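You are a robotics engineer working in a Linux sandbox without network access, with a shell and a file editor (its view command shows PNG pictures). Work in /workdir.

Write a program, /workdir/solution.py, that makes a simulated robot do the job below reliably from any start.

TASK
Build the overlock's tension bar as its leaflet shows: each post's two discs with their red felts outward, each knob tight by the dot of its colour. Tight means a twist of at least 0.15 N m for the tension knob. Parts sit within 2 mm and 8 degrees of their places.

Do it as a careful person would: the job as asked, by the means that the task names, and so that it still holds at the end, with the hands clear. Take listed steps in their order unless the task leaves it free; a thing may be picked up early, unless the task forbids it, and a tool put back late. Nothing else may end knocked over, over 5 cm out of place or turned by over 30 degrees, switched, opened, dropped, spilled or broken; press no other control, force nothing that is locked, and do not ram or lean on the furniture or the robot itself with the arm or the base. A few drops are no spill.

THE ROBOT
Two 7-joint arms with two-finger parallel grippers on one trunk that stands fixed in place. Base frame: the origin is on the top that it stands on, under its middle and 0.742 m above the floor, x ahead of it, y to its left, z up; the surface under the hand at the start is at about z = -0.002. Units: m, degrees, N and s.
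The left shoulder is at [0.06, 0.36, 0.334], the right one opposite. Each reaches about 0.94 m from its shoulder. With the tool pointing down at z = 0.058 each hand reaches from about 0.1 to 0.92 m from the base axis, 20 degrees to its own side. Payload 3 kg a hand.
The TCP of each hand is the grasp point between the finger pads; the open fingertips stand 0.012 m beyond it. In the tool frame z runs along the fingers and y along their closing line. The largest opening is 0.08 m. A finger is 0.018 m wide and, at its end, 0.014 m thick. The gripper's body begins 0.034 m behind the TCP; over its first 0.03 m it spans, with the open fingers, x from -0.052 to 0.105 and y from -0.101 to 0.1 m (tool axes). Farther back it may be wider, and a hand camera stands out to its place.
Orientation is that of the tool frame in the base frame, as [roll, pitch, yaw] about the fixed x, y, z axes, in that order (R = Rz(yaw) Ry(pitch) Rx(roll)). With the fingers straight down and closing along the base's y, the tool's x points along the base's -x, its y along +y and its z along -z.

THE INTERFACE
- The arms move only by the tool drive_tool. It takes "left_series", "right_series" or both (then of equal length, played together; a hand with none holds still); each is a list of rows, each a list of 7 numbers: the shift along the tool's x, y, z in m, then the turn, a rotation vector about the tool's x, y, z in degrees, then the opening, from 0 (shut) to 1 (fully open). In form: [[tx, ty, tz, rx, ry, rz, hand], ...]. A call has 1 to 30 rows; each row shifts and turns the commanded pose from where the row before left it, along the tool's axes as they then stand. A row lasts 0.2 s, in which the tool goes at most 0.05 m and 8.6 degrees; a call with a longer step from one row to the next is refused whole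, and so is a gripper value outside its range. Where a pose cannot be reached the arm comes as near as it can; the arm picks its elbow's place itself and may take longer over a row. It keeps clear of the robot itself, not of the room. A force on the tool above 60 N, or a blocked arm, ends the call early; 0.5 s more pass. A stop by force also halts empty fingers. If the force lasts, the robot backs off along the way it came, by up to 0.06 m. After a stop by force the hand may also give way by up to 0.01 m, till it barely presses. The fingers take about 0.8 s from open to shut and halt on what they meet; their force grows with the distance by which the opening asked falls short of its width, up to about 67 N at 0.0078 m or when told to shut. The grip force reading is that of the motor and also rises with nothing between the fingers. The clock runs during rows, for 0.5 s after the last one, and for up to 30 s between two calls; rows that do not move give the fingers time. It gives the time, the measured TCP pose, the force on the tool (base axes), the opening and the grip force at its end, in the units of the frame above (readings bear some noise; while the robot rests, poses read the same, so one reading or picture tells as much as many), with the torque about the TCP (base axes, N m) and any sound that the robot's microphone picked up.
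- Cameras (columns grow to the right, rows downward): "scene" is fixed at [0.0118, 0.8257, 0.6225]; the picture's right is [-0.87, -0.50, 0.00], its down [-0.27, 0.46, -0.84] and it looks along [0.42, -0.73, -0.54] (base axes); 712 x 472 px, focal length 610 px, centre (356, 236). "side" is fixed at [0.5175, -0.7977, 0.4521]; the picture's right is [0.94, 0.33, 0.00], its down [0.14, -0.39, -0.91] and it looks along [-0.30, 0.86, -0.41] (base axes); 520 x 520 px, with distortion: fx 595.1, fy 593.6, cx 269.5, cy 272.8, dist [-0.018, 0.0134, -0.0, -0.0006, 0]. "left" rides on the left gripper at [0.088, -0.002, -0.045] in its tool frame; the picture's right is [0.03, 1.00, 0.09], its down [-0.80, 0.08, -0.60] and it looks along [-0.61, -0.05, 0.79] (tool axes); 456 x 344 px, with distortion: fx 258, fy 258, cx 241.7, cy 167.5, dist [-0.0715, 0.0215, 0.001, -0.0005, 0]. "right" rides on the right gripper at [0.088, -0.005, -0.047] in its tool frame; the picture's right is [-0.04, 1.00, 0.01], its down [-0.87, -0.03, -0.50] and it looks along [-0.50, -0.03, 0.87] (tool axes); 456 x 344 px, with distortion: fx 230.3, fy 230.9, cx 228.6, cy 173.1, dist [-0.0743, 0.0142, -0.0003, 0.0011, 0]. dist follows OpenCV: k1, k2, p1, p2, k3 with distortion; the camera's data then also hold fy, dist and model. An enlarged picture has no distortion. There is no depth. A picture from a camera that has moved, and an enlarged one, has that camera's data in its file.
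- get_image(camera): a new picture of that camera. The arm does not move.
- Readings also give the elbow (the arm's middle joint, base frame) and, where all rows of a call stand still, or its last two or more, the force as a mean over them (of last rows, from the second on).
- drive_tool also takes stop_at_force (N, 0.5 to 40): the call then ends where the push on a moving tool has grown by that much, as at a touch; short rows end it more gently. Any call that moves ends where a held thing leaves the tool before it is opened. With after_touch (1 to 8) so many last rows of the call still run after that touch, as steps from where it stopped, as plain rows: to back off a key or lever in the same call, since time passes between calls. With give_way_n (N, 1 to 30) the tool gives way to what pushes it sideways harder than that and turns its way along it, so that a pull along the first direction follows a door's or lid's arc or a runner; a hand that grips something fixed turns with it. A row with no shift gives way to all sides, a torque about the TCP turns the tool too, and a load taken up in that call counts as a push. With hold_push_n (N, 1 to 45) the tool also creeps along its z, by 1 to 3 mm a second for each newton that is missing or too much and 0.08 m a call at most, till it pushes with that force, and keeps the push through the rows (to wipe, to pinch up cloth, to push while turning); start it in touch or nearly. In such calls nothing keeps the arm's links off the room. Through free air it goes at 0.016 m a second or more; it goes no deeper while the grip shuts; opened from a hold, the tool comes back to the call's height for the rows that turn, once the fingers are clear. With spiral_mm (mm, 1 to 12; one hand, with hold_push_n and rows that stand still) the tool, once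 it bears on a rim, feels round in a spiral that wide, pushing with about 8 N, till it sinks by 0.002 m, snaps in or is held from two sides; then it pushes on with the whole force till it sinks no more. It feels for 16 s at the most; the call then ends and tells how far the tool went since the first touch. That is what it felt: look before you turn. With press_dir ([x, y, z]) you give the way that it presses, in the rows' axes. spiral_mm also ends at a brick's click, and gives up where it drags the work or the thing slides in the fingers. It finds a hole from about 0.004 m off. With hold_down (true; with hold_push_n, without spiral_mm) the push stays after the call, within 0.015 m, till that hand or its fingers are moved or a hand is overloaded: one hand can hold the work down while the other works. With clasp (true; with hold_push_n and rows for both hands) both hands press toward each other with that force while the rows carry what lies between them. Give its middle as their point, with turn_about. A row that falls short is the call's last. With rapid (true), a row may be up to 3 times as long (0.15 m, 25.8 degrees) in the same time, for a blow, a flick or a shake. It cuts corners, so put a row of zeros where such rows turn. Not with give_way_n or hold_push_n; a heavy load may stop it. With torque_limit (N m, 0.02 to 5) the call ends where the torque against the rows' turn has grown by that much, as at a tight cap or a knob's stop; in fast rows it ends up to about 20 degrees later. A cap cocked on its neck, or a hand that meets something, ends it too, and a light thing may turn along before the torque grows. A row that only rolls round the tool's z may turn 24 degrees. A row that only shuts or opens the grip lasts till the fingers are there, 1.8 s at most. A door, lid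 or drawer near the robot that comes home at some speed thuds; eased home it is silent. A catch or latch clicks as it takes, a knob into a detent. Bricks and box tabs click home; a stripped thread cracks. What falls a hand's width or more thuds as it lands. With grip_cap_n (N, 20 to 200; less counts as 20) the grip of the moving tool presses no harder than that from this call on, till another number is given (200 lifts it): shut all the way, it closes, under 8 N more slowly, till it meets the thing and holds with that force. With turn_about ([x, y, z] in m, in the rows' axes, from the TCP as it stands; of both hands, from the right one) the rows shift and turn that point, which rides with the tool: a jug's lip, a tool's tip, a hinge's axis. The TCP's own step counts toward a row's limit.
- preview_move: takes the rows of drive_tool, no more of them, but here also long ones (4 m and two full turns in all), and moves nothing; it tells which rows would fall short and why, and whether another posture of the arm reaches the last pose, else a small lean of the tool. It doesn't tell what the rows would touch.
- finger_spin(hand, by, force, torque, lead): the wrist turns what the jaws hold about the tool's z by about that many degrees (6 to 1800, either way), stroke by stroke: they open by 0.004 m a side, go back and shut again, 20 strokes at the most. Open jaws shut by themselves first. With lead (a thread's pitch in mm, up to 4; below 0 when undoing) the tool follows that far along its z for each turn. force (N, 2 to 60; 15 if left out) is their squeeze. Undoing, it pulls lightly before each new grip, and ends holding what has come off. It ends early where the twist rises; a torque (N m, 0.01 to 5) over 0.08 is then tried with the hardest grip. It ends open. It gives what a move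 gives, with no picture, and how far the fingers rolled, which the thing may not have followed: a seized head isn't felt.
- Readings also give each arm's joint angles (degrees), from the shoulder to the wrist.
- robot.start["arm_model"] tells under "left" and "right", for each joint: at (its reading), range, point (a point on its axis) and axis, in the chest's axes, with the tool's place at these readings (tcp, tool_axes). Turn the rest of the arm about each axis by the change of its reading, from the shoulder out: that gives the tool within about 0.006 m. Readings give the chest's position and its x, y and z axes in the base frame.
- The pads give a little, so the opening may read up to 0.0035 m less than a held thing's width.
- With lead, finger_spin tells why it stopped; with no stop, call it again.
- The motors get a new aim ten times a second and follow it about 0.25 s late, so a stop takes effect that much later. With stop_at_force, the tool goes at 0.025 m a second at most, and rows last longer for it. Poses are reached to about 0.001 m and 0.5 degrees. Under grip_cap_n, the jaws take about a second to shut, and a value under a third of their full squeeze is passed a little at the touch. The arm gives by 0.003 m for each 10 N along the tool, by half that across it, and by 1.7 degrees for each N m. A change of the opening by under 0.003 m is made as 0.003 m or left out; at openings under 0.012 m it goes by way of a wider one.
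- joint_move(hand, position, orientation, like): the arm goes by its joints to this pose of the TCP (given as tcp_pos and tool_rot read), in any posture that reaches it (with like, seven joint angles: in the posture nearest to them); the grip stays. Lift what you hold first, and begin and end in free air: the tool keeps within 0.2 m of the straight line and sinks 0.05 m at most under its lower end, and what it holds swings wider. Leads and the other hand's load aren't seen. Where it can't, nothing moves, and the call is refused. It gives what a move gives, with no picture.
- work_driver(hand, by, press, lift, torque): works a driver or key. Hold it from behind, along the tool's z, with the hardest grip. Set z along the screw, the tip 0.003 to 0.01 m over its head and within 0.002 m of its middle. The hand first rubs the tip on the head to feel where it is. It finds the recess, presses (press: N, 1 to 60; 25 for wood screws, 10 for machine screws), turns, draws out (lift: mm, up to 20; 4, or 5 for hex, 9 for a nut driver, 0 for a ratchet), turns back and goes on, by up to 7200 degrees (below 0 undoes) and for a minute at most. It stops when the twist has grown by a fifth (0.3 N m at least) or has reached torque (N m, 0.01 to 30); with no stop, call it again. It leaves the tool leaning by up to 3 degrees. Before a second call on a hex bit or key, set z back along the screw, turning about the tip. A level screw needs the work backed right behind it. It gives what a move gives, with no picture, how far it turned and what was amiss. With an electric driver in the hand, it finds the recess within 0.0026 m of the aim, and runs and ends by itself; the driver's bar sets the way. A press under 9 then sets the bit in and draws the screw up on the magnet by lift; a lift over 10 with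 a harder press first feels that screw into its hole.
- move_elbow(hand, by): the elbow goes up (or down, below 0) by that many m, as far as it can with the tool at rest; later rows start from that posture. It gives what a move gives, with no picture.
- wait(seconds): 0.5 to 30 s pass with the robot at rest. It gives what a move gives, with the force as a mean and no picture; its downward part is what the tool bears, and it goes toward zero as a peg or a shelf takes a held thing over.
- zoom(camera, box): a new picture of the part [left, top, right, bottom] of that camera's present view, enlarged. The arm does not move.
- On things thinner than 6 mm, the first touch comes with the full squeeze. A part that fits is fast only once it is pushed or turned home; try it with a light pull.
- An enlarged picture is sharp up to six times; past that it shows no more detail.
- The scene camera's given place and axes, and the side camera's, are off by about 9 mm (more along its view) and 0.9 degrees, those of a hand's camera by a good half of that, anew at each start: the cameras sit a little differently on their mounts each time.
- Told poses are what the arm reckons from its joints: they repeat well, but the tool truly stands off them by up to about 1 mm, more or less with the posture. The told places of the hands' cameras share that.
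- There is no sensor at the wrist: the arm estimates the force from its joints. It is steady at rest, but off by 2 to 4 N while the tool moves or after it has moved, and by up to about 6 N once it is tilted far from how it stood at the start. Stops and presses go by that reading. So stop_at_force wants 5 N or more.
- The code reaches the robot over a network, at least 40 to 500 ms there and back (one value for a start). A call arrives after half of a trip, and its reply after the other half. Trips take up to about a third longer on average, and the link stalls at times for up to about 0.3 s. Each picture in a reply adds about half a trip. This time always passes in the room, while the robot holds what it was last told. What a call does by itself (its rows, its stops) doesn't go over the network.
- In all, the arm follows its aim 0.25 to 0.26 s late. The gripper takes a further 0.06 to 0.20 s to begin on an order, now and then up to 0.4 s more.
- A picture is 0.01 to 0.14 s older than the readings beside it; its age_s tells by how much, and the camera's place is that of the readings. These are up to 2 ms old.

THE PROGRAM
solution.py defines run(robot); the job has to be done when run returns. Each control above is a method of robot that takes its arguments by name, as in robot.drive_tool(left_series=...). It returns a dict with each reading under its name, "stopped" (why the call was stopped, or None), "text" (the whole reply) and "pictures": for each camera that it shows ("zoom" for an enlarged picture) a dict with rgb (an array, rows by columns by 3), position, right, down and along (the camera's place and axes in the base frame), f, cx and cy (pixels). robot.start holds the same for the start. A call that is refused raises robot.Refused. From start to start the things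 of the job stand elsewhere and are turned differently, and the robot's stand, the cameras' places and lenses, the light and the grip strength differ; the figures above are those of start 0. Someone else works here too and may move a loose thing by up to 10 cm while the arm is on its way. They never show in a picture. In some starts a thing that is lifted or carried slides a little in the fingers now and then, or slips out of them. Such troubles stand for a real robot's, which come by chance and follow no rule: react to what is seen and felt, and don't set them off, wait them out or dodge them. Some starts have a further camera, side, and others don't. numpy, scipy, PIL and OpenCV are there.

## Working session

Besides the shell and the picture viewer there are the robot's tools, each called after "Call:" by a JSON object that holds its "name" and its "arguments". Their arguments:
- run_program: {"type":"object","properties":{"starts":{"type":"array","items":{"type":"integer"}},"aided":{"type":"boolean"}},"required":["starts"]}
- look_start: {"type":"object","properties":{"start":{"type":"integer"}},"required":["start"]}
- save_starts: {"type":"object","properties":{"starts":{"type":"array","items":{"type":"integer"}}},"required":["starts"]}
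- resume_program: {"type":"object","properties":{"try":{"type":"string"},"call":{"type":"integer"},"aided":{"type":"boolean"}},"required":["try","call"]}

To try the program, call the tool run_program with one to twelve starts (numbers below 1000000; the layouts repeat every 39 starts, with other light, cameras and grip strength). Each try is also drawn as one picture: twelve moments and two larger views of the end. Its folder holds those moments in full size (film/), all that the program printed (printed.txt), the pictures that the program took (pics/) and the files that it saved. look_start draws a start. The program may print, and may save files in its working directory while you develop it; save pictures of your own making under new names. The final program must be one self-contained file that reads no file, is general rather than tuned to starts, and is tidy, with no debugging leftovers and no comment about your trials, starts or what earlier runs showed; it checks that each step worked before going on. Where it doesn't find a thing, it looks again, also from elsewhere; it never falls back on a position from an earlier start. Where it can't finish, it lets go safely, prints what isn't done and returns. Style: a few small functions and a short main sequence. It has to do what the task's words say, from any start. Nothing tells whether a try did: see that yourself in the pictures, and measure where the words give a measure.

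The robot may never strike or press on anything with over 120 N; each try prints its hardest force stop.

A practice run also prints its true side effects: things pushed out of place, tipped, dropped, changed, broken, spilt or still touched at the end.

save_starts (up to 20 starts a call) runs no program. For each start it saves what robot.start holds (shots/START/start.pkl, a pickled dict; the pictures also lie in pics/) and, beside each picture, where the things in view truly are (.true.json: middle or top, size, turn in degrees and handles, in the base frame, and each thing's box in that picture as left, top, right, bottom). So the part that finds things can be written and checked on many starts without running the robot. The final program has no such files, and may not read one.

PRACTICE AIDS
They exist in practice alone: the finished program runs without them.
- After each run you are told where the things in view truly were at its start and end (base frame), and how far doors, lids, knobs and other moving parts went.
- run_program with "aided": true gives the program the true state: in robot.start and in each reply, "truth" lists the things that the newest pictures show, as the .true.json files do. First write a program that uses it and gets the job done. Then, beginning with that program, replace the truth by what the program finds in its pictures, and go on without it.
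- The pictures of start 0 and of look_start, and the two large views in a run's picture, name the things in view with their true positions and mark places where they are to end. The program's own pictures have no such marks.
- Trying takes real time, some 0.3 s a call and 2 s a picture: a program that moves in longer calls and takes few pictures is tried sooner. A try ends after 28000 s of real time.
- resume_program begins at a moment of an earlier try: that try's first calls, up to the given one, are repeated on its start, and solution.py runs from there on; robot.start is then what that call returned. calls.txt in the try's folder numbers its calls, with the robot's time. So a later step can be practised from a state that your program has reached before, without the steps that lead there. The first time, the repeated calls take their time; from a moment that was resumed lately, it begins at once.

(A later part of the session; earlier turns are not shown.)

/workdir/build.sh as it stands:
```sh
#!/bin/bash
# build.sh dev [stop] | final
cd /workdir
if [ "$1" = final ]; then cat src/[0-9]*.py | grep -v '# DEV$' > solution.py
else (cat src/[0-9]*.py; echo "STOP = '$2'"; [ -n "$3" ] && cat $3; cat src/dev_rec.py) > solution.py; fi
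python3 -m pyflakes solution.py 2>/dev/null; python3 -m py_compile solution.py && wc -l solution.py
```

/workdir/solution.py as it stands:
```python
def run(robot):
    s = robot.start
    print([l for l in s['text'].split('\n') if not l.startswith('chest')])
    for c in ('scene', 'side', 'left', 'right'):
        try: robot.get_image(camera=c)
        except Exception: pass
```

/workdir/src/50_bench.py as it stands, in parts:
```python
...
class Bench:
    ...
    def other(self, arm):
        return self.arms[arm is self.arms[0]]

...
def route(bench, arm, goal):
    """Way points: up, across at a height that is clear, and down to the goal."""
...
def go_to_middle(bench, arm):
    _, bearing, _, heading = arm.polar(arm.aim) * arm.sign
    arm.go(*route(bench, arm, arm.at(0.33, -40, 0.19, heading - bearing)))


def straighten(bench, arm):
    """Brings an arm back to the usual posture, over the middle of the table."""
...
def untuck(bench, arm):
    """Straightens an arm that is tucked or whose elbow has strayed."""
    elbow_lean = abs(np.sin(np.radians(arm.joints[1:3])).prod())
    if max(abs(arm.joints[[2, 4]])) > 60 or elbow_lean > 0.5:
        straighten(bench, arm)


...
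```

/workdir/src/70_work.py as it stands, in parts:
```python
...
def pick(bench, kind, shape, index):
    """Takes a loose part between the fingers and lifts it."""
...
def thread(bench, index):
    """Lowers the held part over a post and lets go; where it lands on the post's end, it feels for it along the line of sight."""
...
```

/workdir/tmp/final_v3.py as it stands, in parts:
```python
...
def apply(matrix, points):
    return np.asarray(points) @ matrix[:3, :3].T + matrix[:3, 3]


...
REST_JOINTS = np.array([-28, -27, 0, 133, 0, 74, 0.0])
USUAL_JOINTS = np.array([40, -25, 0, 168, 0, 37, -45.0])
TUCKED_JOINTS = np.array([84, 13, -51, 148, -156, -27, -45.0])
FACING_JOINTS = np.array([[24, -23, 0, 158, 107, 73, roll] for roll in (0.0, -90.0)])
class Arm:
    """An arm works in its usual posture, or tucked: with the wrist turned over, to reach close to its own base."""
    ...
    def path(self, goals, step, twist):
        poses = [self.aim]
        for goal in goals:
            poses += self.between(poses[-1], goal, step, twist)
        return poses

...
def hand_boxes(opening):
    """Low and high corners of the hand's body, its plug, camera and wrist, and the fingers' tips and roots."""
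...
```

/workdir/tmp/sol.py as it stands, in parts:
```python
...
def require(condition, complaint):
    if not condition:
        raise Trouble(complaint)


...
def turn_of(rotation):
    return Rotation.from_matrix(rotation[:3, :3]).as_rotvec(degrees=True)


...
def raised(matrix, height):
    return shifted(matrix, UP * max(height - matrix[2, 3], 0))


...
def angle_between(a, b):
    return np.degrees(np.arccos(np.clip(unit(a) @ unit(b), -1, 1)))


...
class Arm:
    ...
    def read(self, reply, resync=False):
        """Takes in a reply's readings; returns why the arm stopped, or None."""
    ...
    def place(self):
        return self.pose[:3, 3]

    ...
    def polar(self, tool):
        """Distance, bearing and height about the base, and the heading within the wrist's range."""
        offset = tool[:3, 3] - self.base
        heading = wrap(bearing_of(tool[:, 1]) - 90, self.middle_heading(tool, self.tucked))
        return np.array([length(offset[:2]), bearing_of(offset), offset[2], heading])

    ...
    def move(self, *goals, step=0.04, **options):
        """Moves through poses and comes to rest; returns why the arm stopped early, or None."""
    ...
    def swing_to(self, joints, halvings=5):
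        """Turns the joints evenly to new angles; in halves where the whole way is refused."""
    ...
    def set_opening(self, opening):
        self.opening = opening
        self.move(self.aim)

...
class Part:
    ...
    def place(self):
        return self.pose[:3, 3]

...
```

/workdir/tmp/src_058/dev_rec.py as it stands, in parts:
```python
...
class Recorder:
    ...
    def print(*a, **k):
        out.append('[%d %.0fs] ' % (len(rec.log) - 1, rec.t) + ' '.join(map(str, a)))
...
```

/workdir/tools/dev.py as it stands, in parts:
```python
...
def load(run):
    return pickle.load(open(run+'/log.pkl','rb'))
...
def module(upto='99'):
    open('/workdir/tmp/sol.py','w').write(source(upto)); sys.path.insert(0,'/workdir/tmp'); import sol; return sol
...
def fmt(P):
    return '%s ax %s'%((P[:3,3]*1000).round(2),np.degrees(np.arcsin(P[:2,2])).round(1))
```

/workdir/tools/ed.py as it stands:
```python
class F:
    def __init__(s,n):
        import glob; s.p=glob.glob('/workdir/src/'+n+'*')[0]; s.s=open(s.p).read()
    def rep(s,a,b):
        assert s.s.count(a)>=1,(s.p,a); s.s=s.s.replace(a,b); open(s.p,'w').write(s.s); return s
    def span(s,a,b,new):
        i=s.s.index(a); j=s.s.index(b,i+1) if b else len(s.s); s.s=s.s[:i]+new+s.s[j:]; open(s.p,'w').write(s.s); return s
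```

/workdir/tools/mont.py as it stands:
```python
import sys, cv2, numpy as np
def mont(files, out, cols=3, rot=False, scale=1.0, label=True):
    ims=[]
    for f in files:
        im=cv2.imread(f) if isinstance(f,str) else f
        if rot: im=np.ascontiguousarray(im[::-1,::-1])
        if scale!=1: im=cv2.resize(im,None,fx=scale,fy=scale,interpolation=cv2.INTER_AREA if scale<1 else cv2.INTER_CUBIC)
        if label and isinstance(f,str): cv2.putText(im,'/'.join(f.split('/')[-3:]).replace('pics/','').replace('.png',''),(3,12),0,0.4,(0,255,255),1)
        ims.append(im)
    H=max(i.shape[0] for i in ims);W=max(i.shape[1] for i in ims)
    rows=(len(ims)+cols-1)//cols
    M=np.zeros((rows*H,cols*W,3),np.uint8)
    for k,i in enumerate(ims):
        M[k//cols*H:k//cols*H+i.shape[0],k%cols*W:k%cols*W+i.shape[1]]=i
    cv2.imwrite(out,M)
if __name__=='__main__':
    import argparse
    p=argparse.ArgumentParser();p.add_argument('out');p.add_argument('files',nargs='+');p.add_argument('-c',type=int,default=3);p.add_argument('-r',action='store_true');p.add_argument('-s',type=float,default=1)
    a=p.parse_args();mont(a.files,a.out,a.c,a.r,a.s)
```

```bash
cd /workdir && cp tmp/final_v3.py solution.py && cat > tmp/sag.py <<'E'
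import sys; sys.path.insert(0,'/workdir/tools')
from dev import *
sol=module(); from sol import *
import collections
class A:
    def __init__(s,log,side):
        s.robot=type('R',(),{'start':log[0][2]}); s.model=log[0][2]['arm_model'][side]
    tool_at=Arm.tool_at
def low(tool,gap):
    b=hand_boxes(gap); c=apply(tool,b[:,list(itertools.product((0,1),repeat=3)),range(3)]).reshape(-1,3); return c[c[:,2].argmin()]
def sag(a,j0,j1,gap):
    P=np.array([low(a.tool_at(j0+(j1-j0)*t),gap) for t in np.linspace(0,1,21)]); return P[P[:,2].argmin()]
def nm(j):
    for n,k in (('REST',REST_JOINTS),('USUAL',USUAL_JOINTS),('TUCK',TUCKED_JOINTS),('F0',FACING_JOINTS[0]),('F1',FACING_JOINTS[1])):
        if abs(j-k).max()<5: return n
    return 'tk' if j[4]<-125 else 'x'
if __name__=='__main__':
  R=collections.defaultdict(list)
  for d in sorted(sum([glob.glob('runs/%s*'%a) for a in sys.argv[1:]],[])):
    log=load(d)
    for i,e in enumerate(log):
        if e[0]=='joint_move' and 'refused' not in e[2]:
            side=e[1]['hand']; k=i-1
            while 'left_tcp_pos' not in log[k][2]: k-=1
            j0=np.array(log[k][2][side+'_joint angles']); j1=np.array(e[2][side+'_joint angles'])
            R[nm(j0),nm(j1)].append((sag(A(log,side),j0,j1,e[2][side+'_finger_gap']),j0,d[5:],i))
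  for k,v in R.items():
    v.sort(key=lambda t:t[0][2]); print(k,len(v),'z',np.percentile([t[0][2] for t in v],[0,10,50,100]),v[0][0],np.int32(v[0][1]),*v[0][2:])
  a=A(log,'left')
  for j in (USUAL_JOINTS,TUCKED_JOINTS): print(fmt(a.tool_at(j)))
  print(sag(a,USUAL_JOINTS,TUCKED_JOINTS,0.08))
E
python3 tmp/sag.py 064 055 054
```

```text
('x', 'TUCK') 72 z [0.021 0.094 0.096 0.098] [ 0.248 -0.138  0.021] [-101   31  134  166  -33   42   23] 055_start175 638
('TUCK', 'USUAL') 9 z [0.097 0.097 0.097 0.098] [ 0.29  -0.187  0.097] [  81   12  -48  148 -158  -26  -42] 054_start11 781
('x', 'x') 87 z [0.006 0.103 0.113 0.156] [ 0.273 -0.161  0.006] [-48  35  82 163 -45  56 -47] 054_start4 590
('TUCK', 'x') 69 z [0.095 0.096 0.097 0.098] [0.282 0.167 0.095] [  85   13  -52  148 -154  -27  -46] 055_start169 334
('x', 'USUAL') 139 z [-0.011  0.034  0.152  0.179] [ 0.216 -0.164 -0.011] [-73  68 105 161 -68  74 -85] 054_start11 835
('x', 'tk') 4 z [0.095 0.098 0.105 0.163] [0.297 0.175 0.095] [ 35 -24   4 167   3  36  -2] 054_start22 116
('tk', 'TUCK') 72 z [0.097 0.099 0.099 0.1  ] [ 0.277 -0.173  0.097] [  91    4  -52  154 -130  -13  -66] 054_start22 774
('TUCK', 'tk') 65 z [0.098 0.098 0.099 0.1  ] [0.339 0.387 0.098] [  80   12  -46  147 -158  -26  -41] 054_start25 120
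('TUCK', 'TUCK') 3 z [0.098 0.098 0.099 0.099] [ 0.321 -0.206  0.098] [  83   13  -49  147 -156  -26  -44] 064_start1031 213
('x', 'F0') 6 z [0.175 0.175 0.176 0.179] [0.325 0.163 0.175] [ 35 -23   5 167   3  36 -49] 054_start14 971
('x', 'F1') 4 z [0.28 0.28 0.28 0.28] [0.423 0.074 0.28 ] [-16 -26  -8 132  -4  74   3] 055_start171 803
('x', 'REST') 6 z [0.283 0.283 0.283 0.283] [0.355 0.181 0.283] [ 20 -26  -5 161  98  77   1] 054_start20 1312
('F1', 'USUAL') 5 z [0.175 0.175 0.176 0.176] [0.325 0.162 0.175] [ 24 -22   0 158 108  72 -90] 054_start14 805
('REST', 'F1') 2 z [0.28  0.28  0.28  0.281] [ 0.423 -0.072  0.28 ] [-25 -26  -1 133   0  74   0] 054_start14 972
('USUAL', 'USUAL') 3 z [0.175 0.176 0.178 0.178] [0.289 0.154 0.175] [ 38 -23   2 167   1  35 -48] 054_start25 621
('tk', 'tk') 7 z [0.098 0.099 0.099 0.1  ] [0.352 0.28  0.098] [  79   12  -45  147 -158  -26  -42] 054_start22 117
[309.86 150.5  191.2 ] ax [ 0. -0.]
[268.01 183.16 111.82] ax [-1.3  0.2]
[0.301 0.175 0.094]
```

```bash
cd /workdir && cat > tmp/refu.py <<'E'
import sys; sys.path.insert(0,'/workdir/tmp')
from sag import *
R=collections.defaultdict(list)
for d in sorted(sum([glob.glob('runs/%s*'%a) for a in sys.argv[1:]],[])):
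    log=load(d)
    for i,e in enumerate(log):
        if e[0]=='joint_move':
            side=e[1]['hand']; k=i-1
            while 'left_tcp_pos' not in log[k][2]: k-=1
            j0=np.array(log[k][2][side+'_joint angles']); j1=np.array(e[1]['like']); a=A(log,side)
            if 'refused' in e[2]: R[nm(j0),nm(j1),e[2]['refused'][:60]].append(a.tool_at((j0+j1)/2)[2,3])
            elif sag(a,j0,j1,0.03)[2]<0.05: print(d[5:],i,np.int32(j0),nm(j1),np.int32(e[2][side+'_joint angles']),'%.1fs'%(e[2]['t']-log[k][2]['t']),e[2]['stopped'], '%.3f'%sag(a,j0,j1,0.03)[2]) if i%3==0 or d.endswith('t4') else 0
for k,v in R.items(): print(k,len(v),'%.3f'%min(v))
E
python3 tmp/refu.py 064 055 054
```

```text
054_start16 468 [-101   30  135  165  -32   42   23] USUAL [ 39 -25   0 168   0  37 -45] 5.3s None 0.047
054_start22 348 [-87  41 118 164 -48  50 -16] USUAL [ 38 -24   2 167   1  37 -45] 4.5s None 0.031
054_start4 445 [-81  49 112 163 -56  57 -55] USUAL [ 39 -25   0 168   0  37 -45] 4.8s None 0.015
054_start4 589 [-78  55 109 162 -60  62 -48] x [-48  35  82 163 -45  56 -47] 3.0s None 0.048
054_start4 590 [-48  35  82 163 -45  56 -47] x [-17  14  53 165 -29  49 -47] 2.0s None 0.006
054_start4 591 [-17  14  53 165 -29  49 -47] USUAL [ 39 -24   0 167   0  37 -45] 3.1s None 0.008
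054_start4 790 [-74  63 107 161 -65  70 -99] USUAL [ 39 -25   0 167   0  37 -45] 4.6s None -0.004
055_start164 93 [-90  38 121 164 -45  48 -48] USUAL [ 39 -24   0 168   0  36 -45] 4.6s None 0.032
064_start1029 312 [-87  40 119 163 -47  49 -16] USUAL [ 39 -25   0 168   0  36 -44] 5.0s None 0.033
064_start1035 240 [-91  38 122 164 -45  47 -10] USUAL [ 39 -25   0 167   0  37 -45] 5.0s None 0.035
064_start1038 270 [-85  43 117 163 -50  52 -14] x [-21   8  57 165 -24  44 -30] 2.7s None 0.030
064_start1039 201 [-25   6  61 166 -20  42 -44] USUAL [ 39 -24   0 167   0  37 -45] 2.8s None 0.036
('x', 'TUCK', 'it found no way there; nothing moved') 12 0.120
('x', 'x', 'it found no way there; nothing moved') 4 0.074
('TUCK', 'USUAL', 'it found no way there; nothing moved') 69 0.170
('TUCK', 'x', 'it found no way there; nothing moved') 69 0.129
('x', 'USUAL', 'it found no way there; nothing moved') 3 0.047
```

```bash
cd /workdir && python3 - <<'E'
import sys; sys.path.insert(0,'tools')
from ed import F
F('10').span('    def swing_to(','    def set_opening(','''    def swing_to(self, joints, floor=0, halvings=5):
        """Turns the joints evenly to new angles; where the whole way is refused, in halves that meet no lower than its ends."""
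        tool = raised(self.tool_at(joints), floor)
        angles = Rotation.from_matrix(tool[:3, :3]).as_euler("xyz", degrees=True)
        try:
            reply = self.robot.joint_move(hand=self.side, position=tool[:3, 3].tolist(), orientation=angles.tolist(), like=joints.tolist())
        except self.robot.Refused:
            require(halvings, f"the {self.side} arm cannot change its posture")
            self.swing_to((joints + self.joints) / 2, min(tool[2, 3], self.place[2]), halvings - 1)
            self.swing_to(joints, floor, halvings - 1)
            return
        stopped = self.read(reply, resync=True)
        self.tucked = self.joints[4] < -90
        if stopped:
            require("left the tool" in stopped, f"the {self.side} arm stopped: {stopped}")
            self.swing_to(joints, floor)

''')
F('50').rep('''        go_to_middle(bench, arm)
        arm.swing_to(TUCKED_JOINTS)
    _, bearing''','''        straighten(bench, arm)
        arm.swing_to(TUCKED_JOINTS)
    _, bearing''')
E
cat > tmp/exp_swing.py <<'E'

def leaflet_steps():
    return [("test", swing_test)]
def swing_test(bench):
    pick(bench, "disc", DOME_UP, 0)
    for arm in (bench.arm, bench.other(bench.arm)):
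        use(bench, arm); straighten(bench, arm)
        for j in ([-78,55,109,162,-60,62,-48], [-85,43,117,163,-50,52,-14], [-73,68,105,161,-68,74,-85], [-101,31,134,166,-33,42,23], [-90,38,121,164,-45,48,-48]):
            for forced in (0, 1):
                arm.swing_to(np.array(j, float)); print("X at", arm.side, arm.joints, arm.place)
                if forced: arm.swing_to((USUAL_JOINTS + arm.joints) / 2, 0.19); print("X mid", arm.joints, arm.place)
                arm.swing_to(USUAL_JOINTS); print("X back", arm.joints)
        if bench.held: thread(bench, 0)
E
./build.sh dev x tmp/exp_swing.py
```

```text
1591 solution.py
```

Call:
{"name": "run_program", "arguments": {"starts": [1038], "aided": true}}

```text
start 1038: the program ran to its end; ended at 1225 s after 935 calls; force stops 0; side effects: tb low1 on the floor; picture: runs/066_start1038/film.png
truly, at the start (base frame, m): tension bar middle [0.272, -0.032, 0.023], turned -85.0 degrees; tension disc middle [0.31, -0.273, 0.011], turned -58.0 degrees; tension disc middle [0.398, -0.254, 0.011], turned 111.0 degrees; needle spring middle [0.474, -0.267, 0.0], turned 57.0 degrees; tension disc middle [0.409, -0.304, 0.011], turned -66.0 degrees; tension disc middle [0.321, -0.323, 0.011], turned 91.0 degrees; needle spring middle [0.308, 0.232, 0.008], turned 86.0 degrees; tension disc middle [0.332, -0.374, 0.011], turned -82.0 degrees; tension disc middle [0.421, -0.355, 0.011], turned 89.0 degrees; looper spring middle [0.347, 0.341, 0.008], turned 97.0 degrees; tension disc middle [0.432, -0.406, 0.011], turned 113.0 degrees; tension disc middle [0.344, -0.426, 0.011], turned 81.0 degrees; looper spring middle [0.317, -0.195, 0.0], turned -70.0 degrees; tension knob middle [0.427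, 0.253, 0.01], turned -59.0 degrees; tension knob middle [0.423, 0.37, 0.01], turned -109.0 degrees; tension knob middle [0.328, 0.292, 0.01], turned -29.0 degrees
truly, at the end (base frame, m): 
real 1365 s [935 1225s] FAILED
```

```bash
cd /workdir && grep -E "\] X|test:|Giving|stop:" runs/066_start1038/out.txt | sed 's/  */ /g' | cut -c1-140 | head -24; python3 - <<'E'
import sys; sys.path.insert(0,'/workdir/tmp')
from sag import *
log=load('runs/066_start1038'); n=0
for i,e in enumerate(log):
    if e[0]=='joint_move':
        n+=1
        if n>26: break
        s=e[1]['hand']; print(i,np.int32(e[1]['like']),np.round(e[1]['position'],3),'REF' if 'refused' in e[2] else (np.int32(e[2][s+'_joint angles']).tolist(),e[2]['t'],e[2][s+'_finger_gap']))
E
```

```text
[128 124s] X at right [-77.9 55.5 108.9 162.1 -60.4 62.4 -47.8] [ 0.3126 -0.1462 0.1887]
[138 128s] test: the right arm cannot change its posture
[150 136s] test: the right arm cannot change its posture
[162 144s] test: the right arm cannot change its posture
[181 177s] X at right [-77.9 55.6 109. 162. -60.2 62.5 -47.8] [ 0.3123 -0.146 0.1891]
[191 181s] test: the right arm cannot change its posture
[220 225s] test: the left arm cannot change its posture
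[244 255s] test: the right arm cannot change its posture
[274 290s] stop: stopped in row 7 (right hand): the force on the tool changed by as much as was asked; the commanded pose now lies on the ro
[289 303s] test: the right arm cannot change its posture
[308 335s] stop: stopped in row 7 (right hand): the force on the tool changed by as much as was asked; the commanded pose now lies on the ro
[321 356s] X at right [-78.1 55.4 108.9 162.1 -60.4 62.2 -47.7] [ 0.3126 -0.1464 0.1884]
[322 362s] X back [ 39.3 -25.1 1. 168.2 0.4 36.8 -45.1]
[332 367s] test: the right arm cannot change its posture
[393 432s] test: the right arm cannot change its posture
[456 500s] test: the right arm cannot change its posture
[512 574s] X at right [-77.8 55.5 108.8 161.9 -60.3 62.4 -47.9] [ 0.3128 -0.146 0.1888]
[513 578s] X back [ 39.7 -25.3 0.3 168.3 0.6 36.8 -45.4]
[514 583s] X at right [-78.1 55.5 109. 162.2 -60.5 62.2 -47.8] [ 0.3124 -0.146 0.1887]
[525 588s] test: the right arm cannot change its posture
[537 596s] test: the right arm cannot change its posture
[549 604s] test: the right arm cannot change its posture
[561 612s] test: the right arm cannot change its posture
[573 620s] test: the right arm cannot change its posture
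108 [ 40 -25   0 168   0  37 -45] [ 0.31  -0.15   0.191] ([38, -25, 1, 168, 1, 37, -46], 89.6, 0.0801)
109 [  84   13  -51  148 -156  -27  -45] [ 0.268 -0.183  0.112] ([80, 12, -46, 147, -158, -26, -42], 94.1, 0.0801)
110 [  40   13  -51  148 -156  -27  -76] [ 0.332 -0.375  0.112] ([40, 13, -51, 148, -155, -27, -77], 96.0, 0.0801)
120 [  84   13  -51  148 -156  -27  -45] [ 0.268 -0.183  0.112] ([80, 12, -46, 147, -158, -26, -42], 110.3, 0.0255)
121 [ 40 -25   0 168   0  37 -45] [ 0.31  -0.15   0.191] REF
122 [ 60  -6 -23 157 -79   5 -43] [ 0.347 -0.051  0.177] REF
123 [  70    2  -35  152 -118  -10  -43] [ 0.291 -0.07   0.135] ([69, 2, -34, 152, -118, -10, -44], 112.1, 0.0255)
124 [ 60  -6 -23 157 -79   5 -43] [ 0.347 -0.051  0.177] ([58, -6, -22, 157, -79, 4, -43], 113.8, 0.0255)
125 [ 40 -25   0 168   0  37 -45] [ 0.31  -0.15   0.191] ([39, -25, 0, 168, 0, 37, -44], 116.5, 0.0255)
127 [ 40 -25   0 168   0  37 -45] [ 0.31  -0.15   0.191] ([39, -24, 0, 168, 0, 37, -44], 118.6, 0.0255)
128 [-78  55 109 162 -60  62 -48] [ 0.312 -0.146  0.189] ([-77, 55, 108, 162, -60, 62, -47], 123.6, 0.0255)
129 [ 40 -25   0 168   0  37 -45] [ 0.31  -0.15   0.191] REF
130 [-18  15  54 165 -30  49 -46] [ 0.207 -0.245  0.189] REF
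131 [-48  35  81 163 -45  56 -47] [ 0.204 -0.183  0.189] ([-70, 52, 112, 162, -36, 82, -45], 125.1, 0.0255)
132 [-18  15  54 165 -30  49 -46] [ 0.207 -0.245  0.189] REF
133 [-44  33  83 163 -33  65 -45] [ 0.161 -0.205  0.189] ([-65, 49, 109, 162, -28, 88, -39], 126.1, 0.0255)
134 [-18  15  54 165 -30  49 -46] [ 0.207 -0.245  0.189] REF
135 [-42  32  82 163 -29  68 -43] [ 0.147 -0.218  0.188] ([-63, 48, 107, 163, -26, 91, -35], 127.0, 0.0255)
136 [-18  15  54 165 -30  49 -46] [ 0.207 -0.245  0.189] REF
137 [-41  32  81 164 -28  70 -40] [ 0.141 -0.225  0.189] ([-63, 48, 106, 163, -25, 92, -32], 127.9, 0.0255)
138 [-18  15  54 165 -30  49 -46] [ 0.207 -0.245  0.189] REF
141 [ 40 -25   0 168   0  37 -45] [ 0.31  -0.15   0.191] REF
142 [-20  12  56 165 -27  47 -28] [ 0.22  -0.24   0.191] REF
143 [-51  30  84 164 -41  52 -20] [ 0.215 -0.182  0.191] ([-74, 49, 115, 162, -35, 79, -17], 133.1, 0.0255)
144 [-20  12  56 165 -27  47 -28] [ 0.22  -0.24   0.191] REF
145 [-47  30  86 163 -31  63 -23] [ 0.173 -0.202  0.191] ([-68, 47, 112, 162, -28, 86, -16], 134.1, 0.0255)
```

```bash
cd /workdir && cat > tmp/self.py <<'E'
import sys; sys.path.insert(0,'/workdir/tmp')
from sag import *
log=load('runs/066_start1038'); a=A(log,'left'); a.sign=1; a.base=np.array([0.06,0.36,0])
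def ik(T,j0,fix):
    def err(j): D=inverse(T)@a.tool_at(j); return np.r_[D[:3,3]*1000,turn_of(D)*3,j[fix[0]]-fix[1],0.01*(j-j0)]
    r=optimize.least_squares(err,j0); return r.x if r.cost<3 else None
for r,b,z in ((0.33,-40,0.19),(0.42,-50,0.19),(0.47,-50,0.19),(0.47,-50,0.24),(0.5,-55,0.22),(0.53,-60,0.22)):
    T=Arm.at(a,r,b,z,0); out=[]; j=np.array([-60,60,90,150,-60,60,-45.])
    for j2 in (70,60,50,40,30,20,10):
        k=ik(T,j,(1,j2))
        if k is None: continue
        j=k; tilt=max(angle_between(a.tool_at(j+(USUAL_JOINTS-j)*t)[:3,2],-UP) for t in np.linspace(0,1,11))
        out.append('%d/%d:%.0f,%.0f'%(j2,j[2],sag(a,j,USUAL_JOINTS,0.03)[2]*1000,tilt))
    print(r,z,T[:2,3],*out)
E
python3 tmp/self.py; grep -h LEAF runs/05*/out.txt runs/064*/out.txt | python3 -c "
import sys,re,numpy as np
a=np.array([[float(x) for x in re.findall(r'-?\d+\.\d*',l.split('LEAF')[1].replace('float64',''))] for l in sys.stdin])
x=a[:,3]/a[:,0]; print(len(x),x.min(),x.max())"
```

```text
0.33 0.19 [0.313 0.148] 70/105:19,47 60/107:23,42 50/112:30,36 40/120:39,31 30/137:47,27
0.42 0.19 [0.33  0.038] 70/97:19,42 60/97:29,37 50/97:41,32 40/98:55,27 30/102:69,23 20/110:84,19 10/139:90,17
0.47 0.19 [ 0.362 -0.   ] 70/94:24,39 60/92:36,34 50/91:51,29 40/89:67,25 30/89:85,20 20/88:106,16 10/89:128,13
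0.47 0.24 [ 0.362 -0.   ] 70/101:36,40 60/99:47,35 50/99:62,31 40/99:78,26 30/101:94,22 20/106:112,18 10/125:123,16
0.5 0.22 [ 0.347 -0.05 ] 70/96:35,38 60/94:49,33 50/92:65,28 40/90:82,24 30/88:102,20 20/87:125,15 10/84:150,12
0.53 0.22 [ 0.325 -0.099] 70/94:42,36 60/91:57,31 50/88:73,27 40/84:93,22 30/80:115,18 20/74:142,13 10/56:178,8
134 0.4052165101199683 0.5625096335920374
```

```bash
cd /workdir && python3 - <<'E'
import sys; sys.path.insert(0,'tools')
from ed import F
F('10').span('    def swing_to(','    def set_opening(','''    def swing_to(self, joints, halvings=5):
        """Turns the joints evenly to new angles; in halves where the whole way is refused, if they meet high enough."""
        tool = self.tool_at(joints)
        angles = Rotation.from_matrix(tool[:3, :3]).as_euler("xyz", degrees=True)
        try:
            reply = self.robot.joint_move(hand=self.side, position=tool[:3, 3].tolist(), orientation=angles.tolist(), like=joints.tolist())
        except self.robot.Refused:
            halfway = (joints + self.joints) / 2
            require(halvings and self.tool_at(halfway)[2, 3] > 0.1, f"the {self.side} arm cannot change its posture")
            self.swing_to(halfway, halvings - 1)
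            self.swing_to(joints, halvings - 1)
            return
        stopped = self.read(reply, resync=True)
        self.tucked = self.joints[4] < -90
        if stopped:
            require("left the tool" in stopped, f"the {self.side} arm stopped: {stopped}")
            self.swing_to(joints)

''')
F('50').span('def go_to_middle(','def untuck(','''def straighten(bench, arm):
    """Brings an arm back to the usual posture, over the middle of the table; with the elbow up, the hand hardly sags on the way."""
    if arm.tucked:
        arm.move(route(bench, arm, arm.aim)[0])
        arm.swing_to(TUCKED_JOINTS)
    else:
        _, bearing, _, heading = arm.polar(arm.aim) * arm.sign
        arm.go(*route(bench, arm, arm.at(0.48, -55, 0.19, heading - bearing)))
        arm.read(bench.robot.move_elbow(hand=arm.side, by=0.3), resync=True)
        print("   elbow", arm.joints)  # DEV
    arm.swing_to(USUAL_JOINTS)


''')
F('70').rep('''    go_to_middle(bench, giver)''','''    straighten(bench, giver)''')
E
grep -n go_to_middle src/*.py
cat > tmp/exp_swing.py <<'E'

def leaflet_steps():
    return [("test", swing_test)]
def swing_test(bench):
  try:
    pick(bench, "disc", DOME_UP, 0)
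    for arm in (bench.arm, bench.other(bench.arm)):
        use(bench, arm); straighten(bench, arm)
        for j in ([-78,55,109,162,-60,62,-48], [-85,43,117,163,-50,52,-14], [-73,68,105,161,-68,74,-85], [-101,31,134,166,-33,42,23], [-90,38,121,164,-45,48,-148], [158,55,-109,162,60,62,48]):
            try: arm.swing_to(np.array(j, float), 0)
            except Trouble: print("X skip"); continue
            print("X at", arm.side, arm.joints)
            straighten(bench, arm)
        if bench.held: thread(bench, 0)
  except Trouble as e: print("X trouble", e)
E
./build.sh dev x tmp/exp_swing.py
```

```text
1592 solution.py
```

Call:
{"name": "run_program", "arguments": {"starts": [1040], "aided": true}}

```text
start 1040: the program ran to its end; ended at 273 s after 186 calls; force stops 0; side effects: none; picture: runs/067_start1040/film.png
truly, at the start (base frame, m): tension bar middle [0.256, 0.028, 0.029], turned -176.0 degrees; tension disc middle [0.35, -0.195, 0.018], turned -105.0 degrees; tension disc middle [0.44, -0.185, 0.018], turned 79.0 degrees; needle spring middle [0.397, 0.343, 0.015], turned 81.0 degrees; tension disc middle [0.446, -0.236, 0.018], turned -97.0 degrees; tension disc middle [0.356, -0.246, 0.018], turned -101.0 degrees; needle spring middle [0.296, 0.178, 0.015], turned -145.0 degrees; tension disc middle [0.362, -0.298, 0.018], turned -77.0 degrees; tension disc middle [0.451, -0.289, 0.018], turned -80.0 degrees; looper spring middle [0.293, -0.251, 0.007], turned 166.0 degrees; tension disc middle [0.457, -0.34, 0.018], turned 87.0 degrees; tension disc middle [0.367, -0.349, 0.018], turned 100.0 degrees; looper spring middle [0.328, 0.28, 0.015], turned 136.0 degrees; tension knob middle [0.441, 0.327, 0.016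], turned -116.0 degrees; tension knob middle [0.412, -0.17, 0.016], turned -177.0 degrees; tension knob middle [0.362, 0.203, 0.016], turned -136.0 degrees
truly, at the end (base frame, m): tension bar middle [0.256, 0.028, 0.029], turned -176.0 degrees; tension disc middle [0.348, 0.031, 0.031], turned -86.0 degrees; tension disc middle [0.44, -0.185, 0.018], turned 79.0 degrees; needle spring middle [0.397, 0.343, 0.015], turned 81.0 degrees; tension disc middle [0.446, -0.236, 0.018], turned -97.0 degrees; tension disc middle [0.356, -0.246, 0.018], turned -101.0 degrees; needle spring middle [0.296, 0.178, 0.015], turned -145.0 degrees; tension disc middle [0.362, -0.298, 0.018], turned -77.0 degrees; tension disc middle [0.451, -0.289, 0.018], turned -80.0 degrees; looper spring middle [0.293, -0.251, 0.007], turned 166.0 degrees; tension disc middle [0.457, -0.34, 0.018], turned 87.0 degrees; tension disc middle [0.367, -0.349, 0.018], turned 100.0 degrees; looper spring middle [0.328, 0.28, 0.015], turned 136.0 degrees; tension knob middle [0.441, 0.327, 0.016], turned -116.0 degrees; tension knob middle [0.412, -0.17, 0.016], turned -177.0 degrees; tension knob middle [0.362, 0.203, 0.016], turned -136.0 degrees
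real 258 s [186 273s] DONE
```

```bash
cd /workdir && grep -E "\] X|test:|Giving|stop:|elbow" runs/067_start1040/out.txt | sed 's/  */ /g' | cut -c1-140 | head -30; python3 tmp/refu.py 067; python3 tmp/sag.py 067 | grep "USUAL')"
```

```text
[126 137s] elbow [ 23. 1.7 31.9 140.6 -1.3 37.9 -41.6]
[128 144s] X at left [-78.1 55.6 108.9 162.1 -60.3 62.4 -47.8]
[130 148s] elbow [-28. 11.5 82.2 140. -17.9 39.8 -77. ]
[132 151s] X skip
[133 151s] X skip
[134 156s] X at left [-98.2 32.7 130.4 165.8 -36. 43. 24.8]
[136 160s] elbow [-61.8 -3.2 117.1 140.5 4.4 38.1 -3.3]
[140 165s] X skip
[141 165s] X skip
[160 194s] elbow [ 30.8 1.6 24.1 140.3 -0.8 38.4 0.5]
[162 200s] X at right [-77.8 55.5 108.9 162.1 -60.7 62.2 -47.5]
[164 204s] elbow [-27.6 11.7 81.6 139.9 -18.1 40. -76.8]
[166 212s] X at right [-84.1 44. 116.2 162.9 -51.3 52.9 -13.3]
[168 216s] elbow [-22.5 6.8 76.9 140.1 -10.6 38.8 -41.6]
[170 223s] X at right [-73.1 67.4 105.1 161. -67.7 73.5 -85. ]
[172 228s] elbow [ -11.3 3.4 66.1 140.5 -5. 38.2 -128.7]
[174 236s] X at right [-98. 32.6 130.4 165.8 -36. 43. 24.9]
[176 239s] elbow [-60. -3.8 115.3 140.3 5.2 38.3 -4. ]
[178 248s] X at right [ -87.3 40.7 118. 163.6 -48.4 50.3 -145.4]
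[180 252s] elbow [ -28. 11.4 82.3 140. -17.9 39.8 -166.8]
[182 261s] X at right [ 157.5 56.2 -108.6 161.9 60.8 63.2 47.7]
[184 265s] elbow [137. 10.4 -81.1 140.1 15.8 39.4 78.8]
067_start1040 162 [ 39 -25   0 168   0  36 -45] x [-77  55 108 162 -60  62 -47] 4.6s None 0.006
067_start1040 174 [ 39 -25   0 168   0  36 -45] x [-98  32 130 165 -36  43  24] 4.8s None 0.046
('USUAL', 'x', 'it found no way there; nothing moved') 4 0.041
('x', 'USUAL', 'it found no way there; nothing moved') 1 0.172
('x', 'USUAL') 10 z [0.125 0.129 0.146 0.178] [ 0.326 -0.009  0.125] [ -28   11   82  140  -17   39 -166] 067_start1040 181
```

```bash
cd /workdir && cat > solution.py <<'E'
def run(robot):
    s = robot.start
    print([l for l in s['text'].split('\n') if not l.startswith(('chest', 'left'))])
    robot.get_image(camera='scene'); robot.get_image(camera='right')
E
```

```text
(no output)
```

Call:
{"name": "resume_program", "arguments": {"try": "060_start1031", "call": 396}}

```text
start 1031: the program ran to its end; ended at 469 s after 2 calls; force stops 1, the hardest at 60 N; side effects: tb spring0 is still touched; picture: runs/068_start1031/film.png
truly, at the start (base frame, m): tension bar middle [0.202, 0.03, 0.022], turned 74.0 degrees; tension disc middle [0.244, -0.174, 0.011], turned -91.0 degrees; tension disc middle [0.333, -0.183, 0.011], turned -118.0 degrees; needle spring middle [0.327, 0.355, 0.008], turned -10.0 degrees; tension disc middle [0.328, -0.235, 0.011], turned -106.0 degrees; tension disc middle [0.239, -0.227, 0.011], turned -94.0 degrees; needle spring middle [0.311, -0.169, 0.008], turned -55.0 degrees; tension disc middle [0.234, -0.278, 0.011], turned 108.0 degrees; tension disc middle [0.324, -0.287, 0.011], turned -95.0 degrees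; looper spring middle [0.336, 0.298, 0.008], turned -51.0 degrees; tension disc middle [0.319, -0.338, 0.011], turned -106.0 degrees; tension disc middle [0.229, -0.33, 0.011], turned 94.0 degrees; looper spring middle [0.285, 0.265, 0.008], turned 97.0 degrees; tension knob middle [0.401, 0.204, 0.009], turned -8.0 degrees; tension knob middle [0.465, 0.336, 0.009], turned 47.0 degrees; tension knob middle [0.27, -0.379, 0.001], turned 3.0 degrees
truly, at the end (base frame, m): tension bar middle [0.202, 0.03, 0.022], turned 74.0 degrees; tension disc middle [0.208, 0.06, 0.024], turned -168.0 degrees; tension disc middle [0.191, 0.0, 0.028], turned 91.0 degrees; needle spring middle [0.339, 0.354, 0.103], turned -10.0 degrees; tension disc middle [0.174, -0.059, 0.024], turned 162.0 degrees; tension disc middle [0.208, 0.06, 0.028], turned -173.0 degrees; needle spring middle [0.312, -0.17, 0.008], turned -55.0 degrees; tension disc middle [0.224, 0.121, 0.024], turned 50.0 degrees; tension disc middle [0.174, -0.059, 0.028], turned -172.0 degrees; looper spring middle [0.336, 0.298, 0.008], turned -51.0 degrees; tension disc middle [0.19, 0.0, 0.024], turned 178.0 degrees; tension disc middle [0.224, 0.12, 0.028], turned 51.0 degrees; looper spring middle [0.285, 0.265, 0.008], turned 97.0 degrees; tension knob middle [0.401, 0.204, 0.009], turned -8.0 degrees; tension knob middle [0.465, 0.336, 0.009], turned 47.0 degrees; tension knob middle [0.27, -0.379, 0.001], turned 3.0 degrees
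['t: 468.6', 'right_tcp_pos: [0.4202, -0.5543, 0.4161]', 'right_tool_rot: [179.6, 0.3, 152.3]', 'right_wrist_force: [1.1, 2.4, 2.4]', 'right_wrist_torque: [-0.24, 0.16, -0.05]', 'right_finger_gap: 0.0351', 'right_gripper_force: 0.1', 'right_joint angles: [-3.2, -29.5, -21.1, 133.6, -10.2, 74.2, 8.7]', 'right_elbow: [-0.0299, -0.3849, 0.6472]', 'head pan, tilt: [-6.3, 57.5]', 'stops so far: 1, the hardest at 60 N']
```

```bash
cd /workdir && cp tmp/final_v3.py solution.py && python3 - <<'E'
L=[l.split() for l in open('runs/060_start1031/calls.txt')]
s='';t=0
for n,tt,_,k in L:
    d=float(tt)-t; t=float(tt)
    if int(n)<116: continue
    if k=='preview_move': s+='\n%s:'%n
    elif k=='zoom': s+='z'
    elif k=='drive_tool': s+=' %.0f'%(d*10)
    else: s+=' %s%.0f'%(k[0],d*10)
print(s)
E
```

```text
116: 70z 74z 19 22 14 17z
126: 38zzzz 15 12z 11 10 9 10 10 13z 22 12 16z
146: 30z 37z 19 22 12 19z
156: 35zzzzz 15 9z 11 9 10 9 10 12z 11 10 11 12z 11 15z 22 14 16z
185: 31z 37z 17 22 11 20z
195: 38zzzzz 15 11z 11 9 10 9 10 14z 23 11 16z 72 8 40 j46 j12
221: 50z 17 22 14 21z 18 j13 j18 j17 j26
234: 32zzzz 14 10z 10 10 10 9 14z 23 11 16z 64
254: 66 12z 97z 19 22 14 19z
265: 33zzzz 15 9z 11 9 10 15z 21 11 14z 30 j41
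285: 30z 37z 19 22 12 19z
295: 52zzzzz 15 12z 11 10 9 10 10 13z 20 12 14z
316: 30z 38z 20 21 14 19z
326: 36zzzzz 15 9z 11 9 10 9 10 16z 20 12 13z 70 8 40 j44 j15
352: 56z 18 21 14 19z 20 j13 j18 j17 j26
365: 32zzzz 15 11z 11 9 10 10 13z 22 11 14z 65 40 j53 j18
388: 32z 17 24 14 19z 13 j17 j18 j17 j26
401: 40zzzz 15 10z 11 15z 19 12 13z
417: 33z 35z 19 21 12 19z
427: 38zzzzz 16 11z 11 9 10 10 9 16z 20 11 14z 69 7
450: 69 11z 106z 21 22 12 19z
461: 30zzzzz 13 12z 11 10 9 10 9 14z 18 12 13z
482: 23z 35z 75 23 38zzzzzzzzzzz 16 10 33
504: 66z 104z 22 23 12 20z
514: 29zzzz 15 10z 11 10 9 10 10 15z 18 12 14z 64
535: 42z 35z 19 24 13 20z
545: 46zzzz 15 11z 11 9 10 10 11z 13 11z
563: 28zzzz 17 31 f535 9z 13 f530 10z 11 f507 10z 23 9 12 30 15 16
588: 38z 36z 17 24 11 20z
598: 56zzzzz 11 10z 11 12z 14 10z 67 10
616: 55zzzzz 17 32 f449 9z 10 12 18 f527 11z 14 f614 10z 23 11 12 30 16 15 25 j47 j20
647: 45z 17 24 13 20z 17 j18 j18 j17 j26
660: 31zzzzz 15 11z 11 13z 13 11z
676: 23zzzzz 17 29 f446 9z 10 f533 10z 13 f599 10z 23 11 14 30 20 15
702: 28z 35z 15 22 14 19z
712: 27zzzz 11 12z 11 12z 9 14z
727: 24zzzz 17 31 f434 10z 13 f533 10z 13 f597 10z 23 11 12 29 20 16 60
```

```bash
cd /workdir && sed -n 170,175p runs/060_start1031/calls.txt | tr '\n' ';'; cat > solution.py <<'E'
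def run(robot):
    print([l for l in robot.start['text'].split('\n') if 'stop' in l or 'tcp' in l or 'joint angles' in l or 'wrist_force' in l or l.startswith('t:')])
E
```

```text
170 157.0 s drive_tool;171 158.2 s drive_tool;172 158.2 s zoom;173 159.3 s drive_tool;174 160.3 s drive_tool;175 161.4 s drive_tool;
```

Call:
{"name": "resume_program", "arguments": {"try": "060_start1031", "call": 173}}

```text
start 1031: the program ran to its end; ended at 159 s after 0 calls; force stops 0; side effects: tb low3 is still touched; picture: runs/069_start1031/film.png
truly, at the start (base frame, m): tension bar middle [0.202, 0.03, 0.022], turned 74.0 degrees; tension disc middle [0.244, -0.174, 0.011], turned -91.0 degrees; tension disc middle [0.333, -0.183, 0.011], turned -118.0 degrees; needle spring middle [0.327, 0.355, 0.008], turned -10.0 degrees; tension disc middle [0.328, -0.235, 0.011], turned -106.0 degrees; tension disc middle [0.239, -0.227, 0.011], turned -94.0 degrees; needle spring middle [0.311, -0.169, 0.008], turned -55.0 degrees; tension disc middle [0.234, -0.278, 0.011], turned 108.0 degrees; tension disc middle [0.324, -0.287, 0.011], turned -95.0 degrees; looper spring middle [0.336, 0.298, 0.008], turned -51.0 degrees; tension disc middle [0.319, -0.338, 0.011], turned -106.0 degrees; tension disc middle [0.229, -0.33, 0.011], turned 94.0 degrees; looper spring middle [0.285, 0.265, 0.008], turned 97.0 degrees; tension knob middle [0.401, 0.204, 0.009], turned -8.0 degrees; tension knob middle [0.465, 0.336, 0.009], turned 47.0 degrees; tension knob middle [0.27, -0.379, 0.001], turned 3.0 degrees
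truly, at the end (base frame, m): tension bar middle [0.202, 0.03, 0.022], turned 74.0 degrees; tension disc middle [0.244, -0.174, 0.011], turned -91.0 degrees; tension disc middle [0.333, -0.183, 0.011], turned -118.0 degrees; needle spring middle [0.327, 0.355, 0.008], turned -10.0 degrees; tension disc middle [0.174, -0.059, 0.024], turned 163.0 degrees; tension disc middle [0.239, -0.227, 0.011], turned -94.0 degrees; needle spring middle [0.311, -0.169, 0.008], turned -55.0 degrees; tension disc middle [0.234, -0.278, 0.011], turned 108.0 degrees; tension disc middle [0.324, -0.287, 0.011], turned -95.0 degrees; looper spring middle [0.336, 0.298, 0.008], turned -51.0 degrees; tension disc middle [0.191, 0.001, 0.054], turned 178.0 degrees; tension disc middle [0.229, -0.33, 0.011], turned 94.0 degrees; looper spring middle [0.285, 0.265, 0.008], turned 97.0 degrees; tension knob middle [0.401, 0.204, 0.009], turned -8.0 degrees; tension knob middle [0.465, 0.336, 0.009], turned 47.0 degrees; tension knob middle [0.27, -0.379, 0.001], turned 3.0 degrees
['t: 159.3', 'left_tcp_pos: [0.1909, 0.0008, 0.0577]', 'left_wrist_force: [2.2, -0.4, -0.8]', 'left_joint angles: [26.3, 15.5, 35.0, 155.6, -41.2, 14.8, -95.6]', 'right_tcp_pos: [0.4219, -0.5522, 0.4191]', 'right_wrist_force: [0.7, 0.6, -0.1]', 'right_joint angles: [-12.3, -27.7, -13.2, 132.8, -6.2, 74.6, 5.7]', "stopped in row 2 (left hand): the force on the tool changed by as much as was asked; the commanded pose now lies on the row's line, as far along as the tool got"]
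```

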